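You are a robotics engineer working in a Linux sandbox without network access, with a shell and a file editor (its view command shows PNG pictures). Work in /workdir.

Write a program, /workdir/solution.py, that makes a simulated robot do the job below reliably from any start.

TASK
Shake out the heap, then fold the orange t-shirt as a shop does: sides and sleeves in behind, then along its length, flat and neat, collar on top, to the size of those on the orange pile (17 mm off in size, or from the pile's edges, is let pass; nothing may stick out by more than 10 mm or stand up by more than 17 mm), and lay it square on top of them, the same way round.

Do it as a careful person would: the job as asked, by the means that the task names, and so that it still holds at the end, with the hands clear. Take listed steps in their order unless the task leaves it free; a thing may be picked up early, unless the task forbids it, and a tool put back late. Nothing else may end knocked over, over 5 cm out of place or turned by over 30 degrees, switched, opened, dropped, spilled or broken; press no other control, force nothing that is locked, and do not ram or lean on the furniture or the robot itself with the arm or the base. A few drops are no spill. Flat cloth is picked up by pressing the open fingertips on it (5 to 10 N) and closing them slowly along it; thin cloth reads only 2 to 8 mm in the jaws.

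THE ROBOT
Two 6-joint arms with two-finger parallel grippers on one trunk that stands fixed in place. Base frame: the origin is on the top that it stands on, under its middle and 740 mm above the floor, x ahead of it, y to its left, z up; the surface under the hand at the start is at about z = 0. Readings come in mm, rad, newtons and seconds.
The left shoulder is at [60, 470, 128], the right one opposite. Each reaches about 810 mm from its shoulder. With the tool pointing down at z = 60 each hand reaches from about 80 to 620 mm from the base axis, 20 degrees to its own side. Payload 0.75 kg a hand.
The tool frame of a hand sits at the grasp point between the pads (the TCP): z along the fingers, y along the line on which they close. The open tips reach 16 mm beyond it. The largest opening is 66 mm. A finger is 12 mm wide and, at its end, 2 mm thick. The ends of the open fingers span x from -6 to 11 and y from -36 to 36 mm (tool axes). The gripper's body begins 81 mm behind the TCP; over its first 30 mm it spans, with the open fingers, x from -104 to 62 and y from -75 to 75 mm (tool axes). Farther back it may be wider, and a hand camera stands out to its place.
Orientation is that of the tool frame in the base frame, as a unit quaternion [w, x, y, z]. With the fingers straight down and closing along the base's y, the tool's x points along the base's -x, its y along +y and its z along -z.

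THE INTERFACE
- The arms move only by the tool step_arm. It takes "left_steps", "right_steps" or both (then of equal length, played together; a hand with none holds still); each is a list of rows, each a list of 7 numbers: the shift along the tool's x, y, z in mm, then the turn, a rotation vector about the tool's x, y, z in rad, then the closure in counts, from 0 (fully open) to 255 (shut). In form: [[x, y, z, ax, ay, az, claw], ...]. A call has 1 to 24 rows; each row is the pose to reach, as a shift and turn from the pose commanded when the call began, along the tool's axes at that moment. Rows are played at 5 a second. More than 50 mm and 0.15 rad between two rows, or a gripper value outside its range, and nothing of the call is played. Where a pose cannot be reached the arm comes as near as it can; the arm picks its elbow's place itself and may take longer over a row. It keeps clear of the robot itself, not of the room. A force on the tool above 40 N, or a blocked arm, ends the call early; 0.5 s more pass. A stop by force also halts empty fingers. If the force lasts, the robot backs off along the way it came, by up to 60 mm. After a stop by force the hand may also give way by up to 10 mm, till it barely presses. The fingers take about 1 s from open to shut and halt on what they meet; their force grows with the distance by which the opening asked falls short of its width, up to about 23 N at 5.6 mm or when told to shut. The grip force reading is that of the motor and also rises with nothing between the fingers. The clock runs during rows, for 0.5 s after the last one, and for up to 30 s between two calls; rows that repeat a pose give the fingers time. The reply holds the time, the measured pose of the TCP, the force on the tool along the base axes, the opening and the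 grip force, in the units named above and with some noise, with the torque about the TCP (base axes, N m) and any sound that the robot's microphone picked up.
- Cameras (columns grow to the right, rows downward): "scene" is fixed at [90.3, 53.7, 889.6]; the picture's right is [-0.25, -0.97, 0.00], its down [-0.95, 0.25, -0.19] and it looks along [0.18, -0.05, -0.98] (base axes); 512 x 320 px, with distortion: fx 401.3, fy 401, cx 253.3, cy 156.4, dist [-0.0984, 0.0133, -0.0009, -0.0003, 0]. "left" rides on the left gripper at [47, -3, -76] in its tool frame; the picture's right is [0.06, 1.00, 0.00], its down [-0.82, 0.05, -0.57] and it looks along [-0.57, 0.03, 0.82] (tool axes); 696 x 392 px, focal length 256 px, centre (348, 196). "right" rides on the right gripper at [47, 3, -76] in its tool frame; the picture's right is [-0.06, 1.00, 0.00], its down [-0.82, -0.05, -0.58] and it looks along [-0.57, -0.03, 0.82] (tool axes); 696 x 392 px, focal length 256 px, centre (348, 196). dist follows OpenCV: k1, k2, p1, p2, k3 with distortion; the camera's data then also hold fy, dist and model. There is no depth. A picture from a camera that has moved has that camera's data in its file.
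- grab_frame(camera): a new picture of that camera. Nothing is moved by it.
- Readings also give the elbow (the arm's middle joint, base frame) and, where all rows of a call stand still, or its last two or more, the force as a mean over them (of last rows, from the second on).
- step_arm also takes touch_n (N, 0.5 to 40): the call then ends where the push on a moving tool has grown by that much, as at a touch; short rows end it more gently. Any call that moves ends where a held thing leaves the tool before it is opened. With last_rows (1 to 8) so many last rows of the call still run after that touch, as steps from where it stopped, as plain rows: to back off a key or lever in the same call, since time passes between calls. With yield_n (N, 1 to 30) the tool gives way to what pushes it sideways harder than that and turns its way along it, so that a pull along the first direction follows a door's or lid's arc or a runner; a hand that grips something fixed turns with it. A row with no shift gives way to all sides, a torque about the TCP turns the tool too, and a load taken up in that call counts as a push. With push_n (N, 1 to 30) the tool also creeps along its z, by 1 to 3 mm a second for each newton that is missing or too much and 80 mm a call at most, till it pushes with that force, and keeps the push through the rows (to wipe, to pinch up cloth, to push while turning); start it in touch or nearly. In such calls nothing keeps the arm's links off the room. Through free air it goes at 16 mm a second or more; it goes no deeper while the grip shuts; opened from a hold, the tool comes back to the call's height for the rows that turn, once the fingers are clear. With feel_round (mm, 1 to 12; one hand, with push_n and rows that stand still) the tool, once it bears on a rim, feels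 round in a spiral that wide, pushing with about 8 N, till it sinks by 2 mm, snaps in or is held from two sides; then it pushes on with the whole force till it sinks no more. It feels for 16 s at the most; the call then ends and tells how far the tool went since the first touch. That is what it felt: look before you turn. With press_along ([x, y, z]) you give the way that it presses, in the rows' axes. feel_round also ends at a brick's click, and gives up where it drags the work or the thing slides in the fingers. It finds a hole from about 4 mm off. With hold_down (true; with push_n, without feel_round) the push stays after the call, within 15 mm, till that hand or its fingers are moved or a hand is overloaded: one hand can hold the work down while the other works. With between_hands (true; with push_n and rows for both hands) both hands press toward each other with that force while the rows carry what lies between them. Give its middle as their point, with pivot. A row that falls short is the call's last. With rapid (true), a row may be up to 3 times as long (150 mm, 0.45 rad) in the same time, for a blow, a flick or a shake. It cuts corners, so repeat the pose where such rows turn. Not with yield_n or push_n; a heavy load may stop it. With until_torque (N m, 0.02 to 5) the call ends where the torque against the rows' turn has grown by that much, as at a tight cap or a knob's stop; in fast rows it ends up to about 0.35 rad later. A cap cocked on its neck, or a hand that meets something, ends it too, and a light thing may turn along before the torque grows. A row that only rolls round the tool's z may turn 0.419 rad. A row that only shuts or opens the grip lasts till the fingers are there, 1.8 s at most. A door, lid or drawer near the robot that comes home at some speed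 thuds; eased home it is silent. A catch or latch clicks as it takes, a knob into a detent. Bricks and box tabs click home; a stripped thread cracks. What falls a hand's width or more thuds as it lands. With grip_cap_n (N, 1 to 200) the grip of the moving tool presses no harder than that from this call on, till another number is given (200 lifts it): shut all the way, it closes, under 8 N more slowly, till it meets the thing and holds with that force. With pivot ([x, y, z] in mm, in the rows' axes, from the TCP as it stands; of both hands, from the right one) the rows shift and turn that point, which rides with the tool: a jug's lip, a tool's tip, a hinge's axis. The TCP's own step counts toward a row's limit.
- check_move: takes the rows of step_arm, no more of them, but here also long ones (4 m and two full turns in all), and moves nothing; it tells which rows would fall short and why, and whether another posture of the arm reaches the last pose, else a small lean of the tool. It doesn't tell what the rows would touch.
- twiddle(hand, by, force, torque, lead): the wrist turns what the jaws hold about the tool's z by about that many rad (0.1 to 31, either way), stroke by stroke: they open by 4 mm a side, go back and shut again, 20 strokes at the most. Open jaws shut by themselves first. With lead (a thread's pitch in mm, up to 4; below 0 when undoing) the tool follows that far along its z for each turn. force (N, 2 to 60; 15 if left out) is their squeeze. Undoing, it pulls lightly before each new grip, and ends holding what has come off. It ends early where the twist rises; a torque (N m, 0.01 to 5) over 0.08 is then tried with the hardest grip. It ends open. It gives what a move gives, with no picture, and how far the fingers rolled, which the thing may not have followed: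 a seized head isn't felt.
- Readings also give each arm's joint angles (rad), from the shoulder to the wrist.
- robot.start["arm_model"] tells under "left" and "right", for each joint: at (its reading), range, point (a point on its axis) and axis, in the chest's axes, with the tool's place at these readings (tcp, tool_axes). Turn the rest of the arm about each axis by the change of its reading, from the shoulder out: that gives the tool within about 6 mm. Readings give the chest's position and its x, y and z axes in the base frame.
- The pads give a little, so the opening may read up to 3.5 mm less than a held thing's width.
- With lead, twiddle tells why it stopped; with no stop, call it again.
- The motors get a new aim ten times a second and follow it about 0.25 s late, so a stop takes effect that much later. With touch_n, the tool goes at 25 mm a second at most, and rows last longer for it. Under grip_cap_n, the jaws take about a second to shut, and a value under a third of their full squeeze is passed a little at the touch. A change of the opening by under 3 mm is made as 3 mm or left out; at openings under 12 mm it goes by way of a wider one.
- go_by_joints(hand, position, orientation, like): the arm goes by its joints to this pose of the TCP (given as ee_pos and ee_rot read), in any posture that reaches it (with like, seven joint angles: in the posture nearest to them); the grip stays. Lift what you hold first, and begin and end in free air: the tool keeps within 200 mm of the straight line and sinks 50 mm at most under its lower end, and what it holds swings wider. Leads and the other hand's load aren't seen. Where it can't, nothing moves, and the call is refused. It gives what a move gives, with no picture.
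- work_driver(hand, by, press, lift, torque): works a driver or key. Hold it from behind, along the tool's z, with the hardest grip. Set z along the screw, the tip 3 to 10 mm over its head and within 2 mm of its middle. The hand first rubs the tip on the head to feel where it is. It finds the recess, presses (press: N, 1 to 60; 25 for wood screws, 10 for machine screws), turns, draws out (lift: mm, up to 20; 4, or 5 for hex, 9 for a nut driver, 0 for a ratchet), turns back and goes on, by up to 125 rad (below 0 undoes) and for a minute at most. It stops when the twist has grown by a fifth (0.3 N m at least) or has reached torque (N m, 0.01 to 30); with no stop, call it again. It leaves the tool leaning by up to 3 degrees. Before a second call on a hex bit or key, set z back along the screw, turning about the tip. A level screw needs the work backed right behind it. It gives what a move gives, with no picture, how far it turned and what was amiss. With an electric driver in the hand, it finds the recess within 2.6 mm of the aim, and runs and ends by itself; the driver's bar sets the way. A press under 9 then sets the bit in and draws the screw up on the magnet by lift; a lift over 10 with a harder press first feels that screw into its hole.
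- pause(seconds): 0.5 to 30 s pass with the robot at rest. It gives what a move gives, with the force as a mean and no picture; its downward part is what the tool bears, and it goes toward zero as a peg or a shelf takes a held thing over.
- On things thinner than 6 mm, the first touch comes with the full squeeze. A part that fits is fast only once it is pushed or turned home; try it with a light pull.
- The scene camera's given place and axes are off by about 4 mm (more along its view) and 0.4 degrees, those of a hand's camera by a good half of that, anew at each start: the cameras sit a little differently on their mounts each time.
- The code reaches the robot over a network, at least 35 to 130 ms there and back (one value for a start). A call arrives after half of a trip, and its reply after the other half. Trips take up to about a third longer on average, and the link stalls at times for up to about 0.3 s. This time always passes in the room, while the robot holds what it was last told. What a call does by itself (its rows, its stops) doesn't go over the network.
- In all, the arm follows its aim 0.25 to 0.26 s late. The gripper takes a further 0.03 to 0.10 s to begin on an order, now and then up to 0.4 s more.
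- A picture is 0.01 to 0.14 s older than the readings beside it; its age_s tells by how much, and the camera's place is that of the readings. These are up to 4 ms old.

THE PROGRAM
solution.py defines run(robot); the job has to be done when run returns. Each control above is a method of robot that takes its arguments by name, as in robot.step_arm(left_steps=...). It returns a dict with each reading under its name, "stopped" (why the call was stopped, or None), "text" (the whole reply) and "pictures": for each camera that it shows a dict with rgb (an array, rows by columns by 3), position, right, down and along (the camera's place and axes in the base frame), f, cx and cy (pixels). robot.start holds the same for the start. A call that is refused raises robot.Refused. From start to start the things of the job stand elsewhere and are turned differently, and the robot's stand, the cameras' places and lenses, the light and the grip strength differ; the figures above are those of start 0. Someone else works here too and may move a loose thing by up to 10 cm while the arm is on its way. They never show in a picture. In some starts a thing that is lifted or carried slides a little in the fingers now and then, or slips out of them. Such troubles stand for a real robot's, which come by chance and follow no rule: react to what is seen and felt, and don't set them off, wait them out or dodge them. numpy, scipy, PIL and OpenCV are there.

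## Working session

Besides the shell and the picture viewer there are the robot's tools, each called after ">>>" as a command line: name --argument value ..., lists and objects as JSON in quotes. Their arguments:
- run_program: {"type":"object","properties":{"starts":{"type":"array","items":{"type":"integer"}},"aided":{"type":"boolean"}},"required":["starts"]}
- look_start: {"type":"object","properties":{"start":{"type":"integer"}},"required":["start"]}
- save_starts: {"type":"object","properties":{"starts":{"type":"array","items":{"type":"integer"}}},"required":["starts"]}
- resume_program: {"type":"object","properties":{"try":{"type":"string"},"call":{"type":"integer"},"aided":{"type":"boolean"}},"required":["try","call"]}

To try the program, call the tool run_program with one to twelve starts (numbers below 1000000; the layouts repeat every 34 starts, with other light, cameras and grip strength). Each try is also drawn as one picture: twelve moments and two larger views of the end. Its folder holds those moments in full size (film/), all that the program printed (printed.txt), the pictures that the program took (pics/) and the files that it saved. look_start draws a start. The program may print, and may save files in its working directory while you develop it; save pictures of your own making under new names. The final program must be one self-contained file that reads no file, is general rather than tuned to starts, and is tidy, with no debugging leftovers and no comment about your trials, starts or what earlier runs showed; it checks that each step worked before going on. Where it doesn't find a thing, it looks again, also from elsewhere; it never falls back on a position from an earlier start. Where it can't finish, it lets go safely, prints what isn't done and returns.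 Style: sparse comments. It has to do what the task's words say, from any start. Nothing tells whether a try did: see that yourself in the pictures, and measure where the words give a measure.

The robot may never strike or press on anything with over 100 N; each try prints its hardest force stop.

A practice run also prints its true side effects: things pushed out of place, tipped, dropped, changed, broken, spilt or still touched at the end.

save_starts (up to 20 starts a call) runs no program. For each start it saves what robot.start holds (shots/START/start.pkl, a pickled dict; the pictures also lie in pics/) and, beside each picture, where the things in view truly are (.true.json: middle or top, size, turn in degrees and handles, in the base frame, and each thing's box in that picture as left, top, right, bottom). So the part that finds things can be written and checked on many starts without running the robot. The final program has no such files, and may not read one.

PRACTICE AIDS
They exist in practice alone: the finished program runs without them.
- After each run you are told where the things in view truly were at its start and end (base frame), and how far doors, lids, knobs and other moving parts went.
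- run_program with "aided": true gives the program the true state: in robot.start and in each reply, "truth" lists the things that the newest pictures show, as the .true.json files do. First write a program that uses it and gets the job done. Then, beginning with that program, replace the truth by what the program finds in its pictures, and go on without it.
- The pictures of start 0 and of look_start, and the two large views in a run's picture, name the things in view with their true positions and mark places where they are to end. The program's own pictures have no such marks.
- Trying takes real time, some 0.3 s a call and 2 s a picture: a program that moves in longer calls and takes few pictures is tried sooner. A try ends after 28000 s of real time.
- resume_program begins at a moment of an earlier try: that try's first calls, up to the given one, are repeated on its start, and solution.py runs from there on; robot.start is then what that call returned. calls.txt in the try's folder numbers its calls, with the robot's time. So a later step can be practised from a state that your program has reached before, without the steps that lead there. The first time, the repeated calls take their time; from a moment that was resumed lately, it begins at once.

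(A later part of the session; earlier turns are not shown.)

View /workdir/view/a.png

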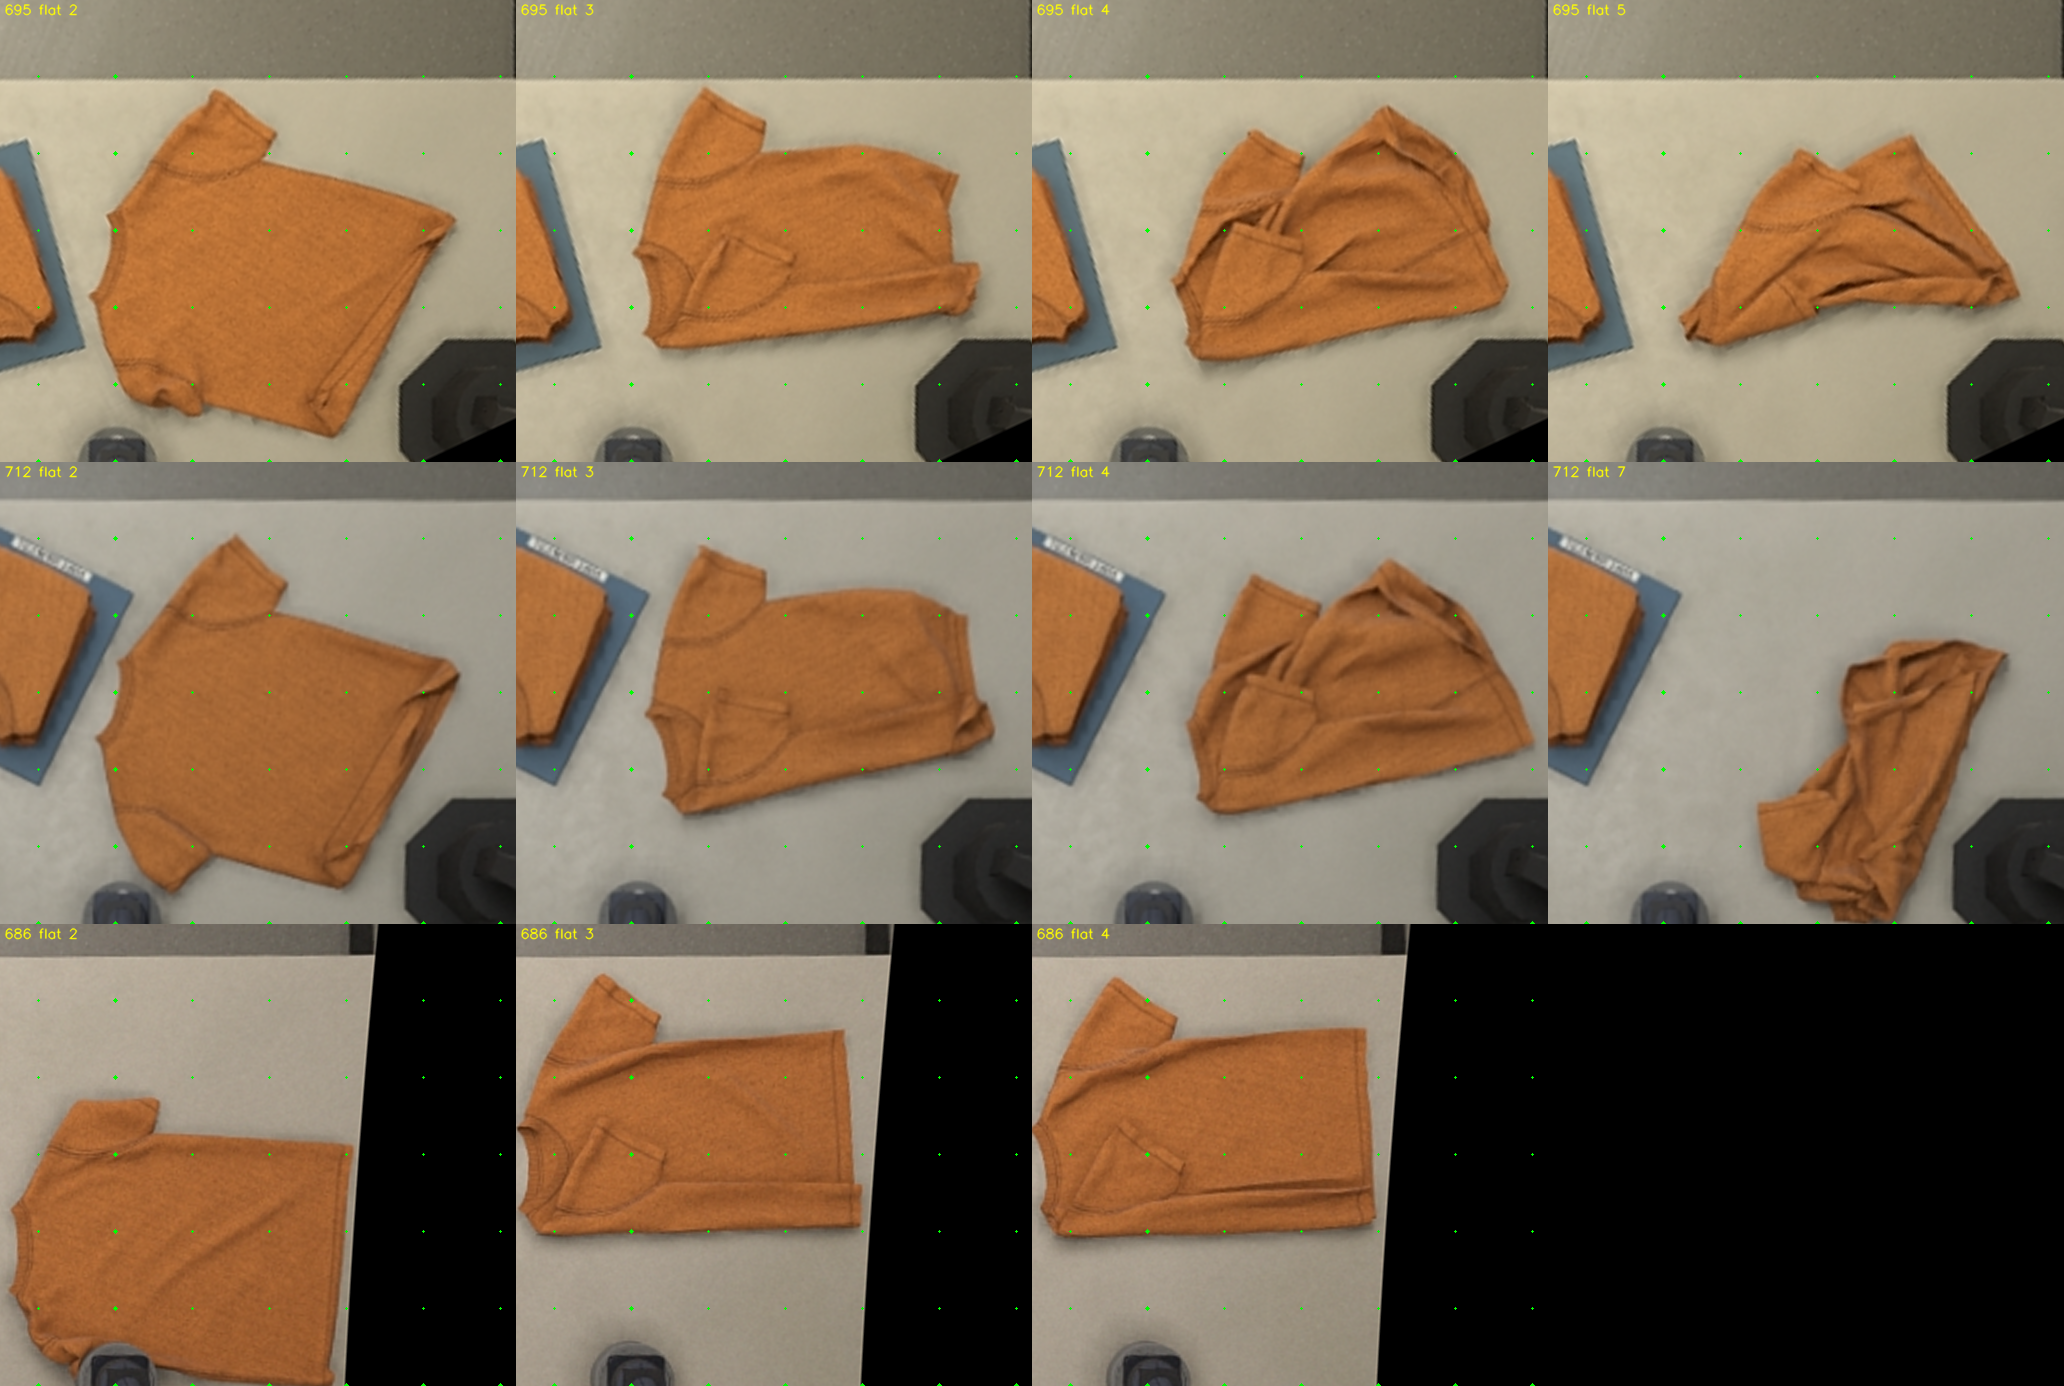

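```bash
cd /workdir && ls g runs | tail -40 && wc -l g/*.py && cat g/z_debug.py g/z_variants.txt
```

```text
031_start597
031_start599
031_start602
031_start609
033_start616
033_start623
033_start625
033_start627
033_start628
033_start634
033_start637
033_start638
033_start639
033_start640
033_start642
033_start645
035_start647
035_start649
035_start653
035_start654
035_start660
035_start661
035_start664
035_start667
035_start668
035_start671
035_start673
035_start678
037_start682
037_start686
037_start687
037_start689
037_start695
037_start700
037_start702
037_start704
037_start705
037_start708
037_start709
037_start712
  223 g/a_core.py
  175 g/b_see.py
  143 g/c_find.py
  153 g/d_plan.py
  191 g/e_hands.py
  587 g/f_job.py
   84 g/z_debug.py
 1556 total


import json
import time

T0 = time.time()
VAR = {"width": 56, "inset": 17, "open": 28, "free": 36, "cuff": 10, "sleeve": (26, 12), "roll": 26, "arc": 1.5, "crab": 0.35, "tight": 800, "low": 120, "bias": (14, 3), "accept": 16.5, "lag": 2.7, "most": 0.7, "crumple": None, "fail": None, "tow": 35, "gain": 0.8, "near": 0.08, "askew": 60, "rounds": 8, "cap": 290, "axle": 160.0, "hem": 12, "line": 10,
       "angle": math.pi / 2, "corner": 24, "bite": 56, "seam": 46, "loft": 0.8, "flip": 0.7, "apart": 4, "tuck": 0.6, "taut": 2, "land": 19}
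VARIANTS = []
JOB = []


def log(*a):
    with open("log.txt", "a") as f:
        print(*a, file=f)


def tag(name):
    log("==", name, JOB[1])
    if name in ("dropped", "flat") and JOB[0].now["time"] > VAR["cap"]:
        raise TimeoutError
    if name == VAR["fail"]:
        VAR["fail"] = None
        raise Failed("experiment")


def crumple(job):
    if VAR["crumple"]:
        h, VAR["crumple"] = VAR["crumple"], None
        view, outline = job.look(8)
        middle = corner(view, outline.mean(0), 60)
        job.grab(None, {h: Site(middle, unit(middle - SHOULDER[h][:2]), depth=0, z=15, skew=0.8)}, 60)
        job.draw_out(h)


def snap(job, name, *cams):
    job.picture("scene")
    tag(name)
    for cam in cams:
        job.picture(cam)


def begin(robot, job):
    JOB[:] = job, 0
    picture = job.picture

    def counted(camera):
        JOB[1] += camera == "scene"
        return picture(camera)
    job.picture = counted
    if VARIANTS:
        seed = int(np.asarray(robot.start["pictures"]["scene"]["position"]).dot([7, 13, 29]))
        VAR.update(VARIANTS[IDS.get(seed, seed) % len(VARIANTS)])
    globals()["AXLE"] = VAR["axle"]
    log("VAR", VAR)


def trace(arms, rows, options):
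    n = arms.now
    s = f"[t={n['time']:.1f} r={time.time()-T0:.0f}] {len(rows)}r {[k for k in options] or ''}"
    for h in rows[0]:
        w = rows[-1][h].tip
        s += f" | {h[0]} {np.round(w).astype(int).tolist()} e{np.round(arms.tip(h)-w).astype(int).tolist()} op {arms.opening(h)} F{np.round(arms.force(h)).astype(int).tolist()}"
    log(s.replace(", ", ","))
    at = [{h: r.get(h, arms.cmd[h]) for h in HANDS} for r in rows]
    P = {h: (np.array([r[h].tip for r in at]), np.array([r[h].R for r in at])) for h in HANDS}
    m = {h: arms.room.margin(h, *P[h]) for h in rows[0]}
    m["gap"] = gap(*P.values())
    for k, v in m.items():
        if v.min() < 2:
            log("    TIGHT", k, round(v.min()), "row", v.argmin(), [at[v.argmin()][h].tip.round().tolist() for h in HANDS if k in (h, "gap")])
    for line in n["text"].split("\n"):
        if line and not line.startswith(("left_", "right_", "time", "chest", "left joints", "right joints")):
            log("    !", line)
    for t in n.get("truth") or []:
        if t["name"] == "orange t-shirt":
            log("    truth", str((np.array(t["own_corners"] + [t["neck"]]) * arms.flip).astype(int).tolist()).replace(" ", ""), "open", t["lies_open"], "top", t["top_z"])
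    rec = {k: v for k, v in n.items() if k not in ("pictures", "text")}
    rec["cmd"] = {h: [arms.cmd[h].tip.tolist(), arms.cmd[h].R.tolist(), arms.cmd[h].grip] for h in HANDS}
    with open("data.jsonl", "a") as f:
        f.write(json.dumps(rec, default=lambda o: np.asarray(o).tolist()) + "\n")


IDS = {}
VARIANTS = [{}, {}, {}, {}, {}, {}, {}, {}, {}, {'accept': -50}, {'accept': -50}, {'accept': -50}]
IDS = {33201: 0, 33043: 1, 29489: 2, 32253: 3, 33805: 4, 30421: 5, 30427: 6, 28866: 7, 28884: 8, 28784: 9, 25385: 10, 30650: 11}
```

```bash
cd /workdir && cat g/a_core.py g/d_plan.py
```

```text
"""Shakes out a t-shirt, folds it as a shop does and lays it on the pile. Lengths in mm, angles in rad."""
import contextlib
import itertools
import math
import re

import cv2
import numpy as np
from scipy.spatial.transform import Rotation

HANDS = ("left", "right")
SIDE = {"left": 1, "right": -1}
SHOULDER = {"left": np.array([60.0, 470.0, 128.0]), "right": np.array([60.0, -470.0, 128.0])}
MAST_TOP = np.array([-140.0, 0.0, 680.0])
X, Y = np.eye(2)
DOWN = np.diag([-1.0, 1.0, -1.0])
OPEN, SHUT = 0, 255
TIP = 16.0
EYE = np.array([47.0, 0.0, -92.0])
# The gripper and wrist as balls, in tool axes from the fingertips.
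BALLS = np.array([(0, 57, -112), (0, -57, -112), (-80, 0, -120), (-80, 0, -152), (40, 0, -100), (0, 0, -120), (0, 0, -170), (0, 0, -216)], float)
RADII = np.array([24, 24, 29, 30, 24, 40, 40, 42], float)

# Landmarks of the flat shirt as (from the hem, from the centre line).
HEM, ARMPIT, CUFF_LOW, CUFF, SEAM, COLLAR, NAPE = np.array(
    [(0, 154), (250, 150), (238, 180), (305, 232), (385, 150), (430, 58), (414, 0)], float)
FOLD_LINE = 410.0
# Length and width of a folded shirt, of the pile's outline without the collar's points, and of the board under it.
FOLDED, PILE, BOARD = np.array([(229, 189), (212, 178), (280, 230)], float)
PILE_TOP = 50.0
# The size folded to, and how far from the fold a folded shirt turns when it is towed by that.
LENGTH, WIDTH, AXLE = 226.0, 178.0, 160.0
# No new attempt begins after so many seconds.
PATIENCE = 620


class Failed(Exception):
    pass


def vec(*a):
    return np.array(a, float)


def xyz(p, z):
    return vec(p[0], p[1], z)


def norm(v):
    return np.linalg.norm(v, axis=-1)


def unit(v):
    return v / max(norm(v), 1e-9)


def wrap(a):
    return (a + math.pi) % (2 * math.pi) - math.pi


def heading(a):
    return np.stack([np.cos(a), np.sin(a)], -1)


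def angle_of(v):
    return np.arctan2(v[..., 1], v[..., 0])


def left_of(u):
    return np.stack([-u[..., 1], u[..., 0]], -1)


def turned(v, angle):
    return math.cos(angle) * v + math.sin(angle) * left_of(v)


def counts(width):
    return SHUT * (1 - width / 66)


def spin(axes, *angles):
    angles = np.stack(np.broadcast_arrays(*angles), -1)
    return Rotation.from_euler(axes, angles.reshape(-1, len(axes))).as_matrix().reshape(*angles.shape[:-1], 3, 3)


def tool(yaw, pitch=0.0):
    """Tool axes facing `yaw`, jaws closing across it, the fingers swung forward by `pitch`."""
    return spin("ZY", yaw, -pitch) @ DOWN


def edge_tool(yaw, facing, lean, pitch=0.0):
    """Jaws closing along `yaw`, the fingers leaning that way; facing +1 faces to the right of it."""
    return spin("ZY", yaw, -lean) @ tool(-facing * math.pi / 2, pitch)


def swung(R, toward, angle):
    """The tool axes R with the fingers swung toward a level direction."""
    return Rotation.from_rotvec(angle * vec(toward[1], -toward[0], 0)).as_matrix() @ R


def turn_between(a, b):
    return Rotation.from_matrix(a.T @ b).as_rotvec()


class Frame:
    """Table axes: v points along `yaw`, u to the left of it."""

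    def __init__(self, origin, yaw):
        self.origin, self.yaw = np.asarray(origin, float), yaw
        self.v = heading(yaw)
        self.u = left_of(self.v)

    def at(self, s, t):
        return self.origin + np.multiply.outer(s, self.u) + np.multiply.outer(t, self.v)

    def of(self, p):
        return (p - self.origin) @ self.u, (p - self.origin) @ self.v

    def moved(self, s, t=0.0, turn=0.0):
        return Frame(self.origin + np.asarray(s)[..., None] * self.u + np.asarray(t)[..., None] * self.v, self.yaw + turn)

    def ways(self, ways):
        """Fingertips and tool axes given in this frame's axes, in the base's."""
        tips, R, cost = ways
        Q = spin("ZY", self.yaw, 0)[..., None, :, :]
        return (Q @ tips[..., None])[..., 0] + (self.origin @ np.eye(2, 3))[..., None, :], Q @ R, cost


class Pose:
    """Where the fingertips are, the tool's axes and the closure."""

    def __init__(self, tip, R, grip=SHUT):
        self.tip, self.R, self.grip = np.array(tip, float), np.array(R, float), grip

    def but(self, by=(0, 0, 0), grip=None):
        return Pose(self.tip + by, self.R, self.grip if grip is None else grip)

    def toward(self, other, t):
        R = self.R @ Rotation.from_rotvec(t * turn_between(self.R, other.R)).as_matrix()
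        return Pose(self.tip + t * (other.tip - self.tip), R, self.grip + t * (other.grip - self.grip))

    @property
    def tcp(self):
        return self.tip - TIP * self.R[:, 2]


class Arms:
    """Base-frame motion on top of step_arm. When mirrored, left and right swap in all that is read and sent."""

    def __init__(self, robot):
        self.robot, self.now = robot, robot.start
        self.flip, self.name = vec(1, 1, 1), {h: h for h in HANDS}
        self.cmd = {h: self.measured(h, OPEN if self.opening(h) > 30 else SHUT) for h in HANDS}

    def mirror(self):
        m = vec(1, -1, 1)
        other = dict(zip(HANDS, HANDS[::-1]))
        self.flip, self.name = self.flip * m, {h: self.name[other[h]] for h in HANDS}
        self.cmd = {other[h]: Pose(P.tip * m, P.R * np.outer(m, m), P.grip) for h, P in self.cmd.items()}

    def read(self, h, what):
        return np.array(self.now[f"{self.name[h]}_{what}"], float)

    def measured(self, h, grip=SHUT):
        R = Rotation.from_quat(np.roll(self.read(h, "ee_rot"), -1)).as_matrix() * np.outer(self.flip, self.flip)
        return Pose(self.read(h, "ee_pos") * self.flip + TIP * R[:, 2], R, grip)

    def tip(self, h):
        return self.measured(h).tip

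    def force(self, h):
        return self.read(h, "force") * self.flip

    def opening(self, h):
        return float(self.read(h, "opening"))

    def picture(self, camera):
        camera = self.name.get(camera, camera)
        cam = dict(self.robot.grab_frame(camera=camera)["pictures"][camera])
        return {**cam, **{k: np.array(cam[k], float) * self.flip for k in ("position", "right", "down", "along")}}

    def rows(self, legs, step, turn):
        """Cuts legs ({hand: Pose}, with an optional least row count "n") into rows."""
        hands = [h for h in HANDS if any(h in leg for leg in legs)]
        at, rows = {h: self.cmd[h] for h in hands}, []
        for leg in legs:
            to = {h: leg.get(h, at[h]) for h in hands}
            n = max([leg.get("n", 1)] + [math.ceil(max(
                norm(to[h].tcp - at[h].tcp) / step, norm(turn_between(at[h].R, to[h].R)) / turn) - 1e-6) for h in hands])
            rows += [{h: at[h].toward(to[h], (k + 1) / n) for h in hands} for k in range(n)]
            at = to
        return rows

    def go(self, *legs, **options):
        """Plays the legs; False if the arms were stopped or fell short."""
        step, turn = (135, 0.4) if options.get("rapid") else (44, 0.135)
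        rows = [{h: within_reach(h, P) for h, P in row.items()} for row in self.rows(legs, step, turn)]
        rows = self.rows(rows, step + 4, turn + 0.01)
        return all(self.play(rows[k:k + 24], **options) for k in range(0, len(rows), 24))

    def play(self, rows, **options):
        steps = {}
        for h in rows[0]:
            c = self.cmd[h]
            steps[self.name[h] + "_steps"] = [
                [*map(float, c.R.T @ (r[h].tcp - c.tcp) * self.flip),
                 *map(float, turn_between(c.R, r[h].R) * self.flip * self.flip[1]), int(round(r[h].grip))] for r in rows]
        way = options.get("press_along", vec(0, 0, 1))
        if "press_along" in options:
            options["press_along"] = [float(v) for v in way * self.flip]
        self.now = self.robot.step_arm(**steps, **options)
        stopped, text = self.now["stopped"], self.now["text"]
        short = [int(k) for k in re.findall(r"out of reach[^\n]*?row (\d+)", text)]
        for h in rows[0]:
            last = rows[min(short) - 1 if short else -1][h]
            if stopped or self.name[h] + " hand out of reach" in text:
                last = self.measured(h, last.grip)
            elif "push_n" in options:
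                down = last.R @ way
                last = last.but(by=down * (self.tip(h)[2] - 9 - last.tip[2]) / down[2])
            self.cmd[h] = last
        trace(self, rows, options)  # DEBUG
        return not (stopped or short)


def wrist_and_elbow(h, tip, R):
    """Where wrist and elbow are for a pose, and its margin to the arm's limits, roughly in mm."""
    w = tip - 216 * R[..., 2] - SHOULDER[h]
    d, r = norm(w), norm(w[..., :2])
    c = d.clip(50, 605)
    up = np.arctan2(w[..., 2], r) + np.arccos((306**2 + c * c - 300**2) / (2 * 306 * c))
    out, z = w * (1, 1, 0) / (r[..., None] + 1e-9), vec(0, 0, 1)
    elbow = 306 * (np.cos(up)[..., None] * out + np.sin(up)[..., None] * z)
    fore = (w * (c / d)[..., None] - elbow) / 300
    side = np.cross(z, out)
    along, across, over = ((a[..., None] * R).sum(-2) for a in (fore, side, np.cross(fore, side)))
    q2, q4 = math.pi / 2 - up - 0.196, np.arctan2(across[..., 2], -over[..., 2])
    q5, q6 = np.arccos(along[..., 2].clip(-1, 1)), np.arctan2(-along[..., 1], -along[..., 0])
    slack = np.min([602 - d, d - 196, r - 45, 300 * (1.21 - q2), 200 * (2.16 - q5), 200 * (q5 - 0.25),
                    200 * (2.6 - abs(q4)), 200 * (2.9 - abs(q6)), elbow[..., 0] + 125, 125 - SIDE[h] * elbow[..., 1]], 0)
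    return w + SHOULDER[h], elbow + SHOULDER[h], slack


def body(tip, R):
    return tip[..., None, :] + BALLS @ np.swapaxes(R, -1, -2)


def gap(a, b):
    """The room between two grippers, each given as (tips, axes)."""
    return (norm(body(*a)[..., None, :] - body(*b)[..., None, :, :]) - RADII[:, None] - RADII).min((-1, -2))


def short_of(margin, wanted=20):
    return (wanted - margin).clip(0) + 3 * (-margin).clip(0)


def leanings(tip, R, step=0.4, most=1.2, dislike=25):
    """Ways to be at a place, as (tips, axes, costs): R itself and R leant to any side."""
    w = patch(vec(0, 0), most, step).reshape(-1, 2)
    w = np.pad(w[norm(w) < most + 0.05], ((0, 0), (0, 1)))
    return np.broadcast_to(tip, w.shape), Rotation.from_rotvec(w).as_matrix() @ R, dislike * norm(w)


def within_reach(h, P):
    if wrist_and_elbow(h, P.tip, P.R)[2] > 3:
        return P
    tips, R, cost = leanings(P.tip, P.R, 0.05)
    return Pose(P.tip, R[np.argmin(cost + 5 * short_of(wrist_and_elbow(h, tips, R)[2], 4))], P.grip)


class Site:
    """A place to grip, by a point of the cloth's edge and the way inward from it.

    With `facing` (+1 or -1) the outer finger goes under the edge; without, both fingers pinch `depth` inside it.
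    A grip that reads less than `thick` has missed some layers."""

    def __init__(self, edge, inward, facing=0, pitch=0.0, depth=15, width=44, lean=0.15, z=0.0, skew=0.24, thick=1.2):
        self.edge, self.inward, self.facing, self.z = np.array(edge, float), inward, facing, z
        self.pitch, self.depth, self.width, self.lean, self.skew, self.thick = pitch, depth, width, lean, skew, thick

    def ways(self, skews=5, pitches=17, leans=3):
        """The ways to grip here, as (tips, axes, costs)."""
        skew, pitch, upright = (a.ravel() for a in np.meshgrid(
            np.linspace(-self.skew, self.skew, skews), np.linspace(-0.8, 0.8, pitches), np.linspace(0, 1, leans if self.facing else 1)))
        yaw, cost = angle_of(self.inward) + skew, 7 * abs(skew) / self.skew + 12 * abs(pitch - self.pitch) + 32 * upright
        if not self.facing:
            return np.tile(xyz(self.edge + self.depth * self.inward, self.z), (len(yaw), 1)), tool(yaw, pitch), cost
        R = edge_tool(yaw, self.facing, self.lean * (1 - upright), pitch)
        return xyz(self.edge - 9 * self.inward, self.z) + self.facing * self.width / 2 * R[..., 1], R, cost


class Room:
    """What the hands and the shirt have to keep clear of."""

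    def __init__(self):
        self.limit, self.wall, self.pile, self.top = 480.0, True, None, PILE_TOP

    def free(self, P, foot=100):
        """How far table points lie from the table's ends and from the robot's feet."""
        back = np.maximum(P[..., 0] + 40, 25 - self.off_board(P))
        return np.min([self.limit - P[..., 0], back, norm(P) - 48, *(norm(P - s[:2]) - foot for s in SHOULDER.values())], 0)

    def beyond(self, P):
        """How much too far ahead table points lie for a hand to be over them."""
        return P[..., 0] - min(self.limit + (-35 if self.wall else 110), 660)

    def off_board(self, P):
        return -depth_in(P, self.pile.origin, self.pile.yaw, BOARD)

    def surface(self, P):
        """The height at which cloth lies that hangs down from the pile."""
        return PILE_TOP * np.clip(1 + depth_in(P, self.pile.origin, self.pile.yaw, FOLDED + 10) / 85, 0, 1)

    def margin(self, h, tip, R):
        wrist, elbow, slack = wrist_and_elbow(h, tip, R)
        arm = wrist[..., None, :] + (elbow - wrist)[..., None, :] * vec(0.2, 0.33, 0.6)[:, None]
        C = np.concatenate([body(tip, R), arm], -2)
        flat, z = C[..., :2], C[..., 2]
        up = unit(MAST_TOP)
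        far = [z + 12, norm(C - (C @ up)[..., None] * up) - 32, np.hypot((norm(flat) - 45).clip(0), (z - 50).clip(0)),
               *(np.hypot((norm(flat - s[:2]) - 68).clip(0), (z - 190).clip(0)) for s in SHOULDER.values())]
        if self.wall:
            far.append(self.limit - 5 - C[..., 0])
        if self.pile:
            beside = -depth_in(flat, self.pile.origin, self.pile.yaw, FOLDED)
            far.append(np.hypot(beside.clip(0), (z - self.top).clip(0)) + 6)
        foot = np.maximum(np.minimum(norm(tip[..., :2] - SHOULDER[h][:2]) - 112, norm(tip[..., :2]) - 55), tip[..., 2] - 90)
        before_mast = np.maximum(wrist[..., 0] + 20, SIDE[h] * tip[..., 1])
        return np.min([slack, foot, before_mast, (np.min(far, 0) - np.append(RADII, (70, 70, 36))).min(-1)], 0)

    def strain(self, ways, F=None, via=((0, 0, 40),)):
        """How badly each choice among the hands' ways suits, come to by `via`; F holds the frames they are given in."""
        costs = []
        for h, way in ways.items():
            tips, R, cost = F.ways(way) if F else way
            costs.append(cost + short_of(np.min([self.margin(h, tips + by, R) for by in ((0, 0, 0), *via)], 0)))
        if len(ways) == 1:
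            return costs[0][..., None]
        a, b = ways.values()
        return costs[0][..., :, None] + costs[1][..., None, :] + short_of(gap((a[0][:, None], a[1][:, None]), b[:2]), 14)

    def best(self, ways, **options):
        strain = self.strain(ways, **options)
        picks = np.unravel_index(strain.argmin(), strain.shape)
        log("    strain", round(strain.min()))  # DEBUG
        return {h: Pose(w[0][k], w[1][k]) for (h, w), k in zip(ways.items(), picks)}

    def aim(self, h, tip, R, grip=SHUT):
        """The pose with the fingertips at `tip`, leaning from R no more than reach and room demand."""
        tips, R, cost = leanings(tip, R, 0.1)
        return Pose(tip, R[np.argmin(cost + short_of(self.margin(h, tips, R)))], grip)

    def clear(self, h, P):
        """The pose, shifted and leant as little as keeps the arm clear."""
        by = np.array(list(itertools.product(range(-120, 121, 40), range(-120, 121, 40), (0, 60))))
        tips, R, cost = leanings(P.tip, P.R, 0.2, 0.8)
        cost = cost + 0.2 * norm(by)[:, None] + short_of(self.margin(h, tips + by[:, None], np.broadcast_to(R, (len(by), *R.shape))))
        i, j = np.unravel_index(cost.argmin(), cost.shape)
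        return Pose(P.tip + by[i], R[j], P.grip)

    def apart(self, leg):
        """The leg, with the two grippers leant away from each other if they would meet."""
        if not all(h in leg for h in HANDS) or gap(*((leg[h].tip, leg[h].R) for h in HANDS)) > 5:
            return leg
        poses = self.best({h: leanings(leg[h].tip, leg[h].R, 0.15, 0.6) for h in HANDS}, via=())
        return {**leg, **{h: P.but(grip=leg[h].grip) for h, P in poses.items()}}

    def place(self, cost, centre, yaw):
        """The frame round the preferred one that has the least cost."""
        best = vec(0, 0, 0)
        for span, n in (((200, 200, 0.6), (9, 9, 7)), ((36, 36, 0.14), (5, 5, 5))):
            x = best + np.stack(np.meshgrid(*map(np.linspace, np.negative(span), span, n)), -1).reshape(-1, 3)
            total = cost(Frame(centre + x[:, :2], yaw + x[:, 2])) + 0.08 * norm(x[:, :2]) + 30 * abs(x[:, 2])
            best = x[total.argmin()]
        log("    place", np.round(centre + best[:2]), round(yaw + best[2], 2), "cost", round(total.min()))  # DEBUG
        return Frame(centre + best[:2], yaw + best[2])
```

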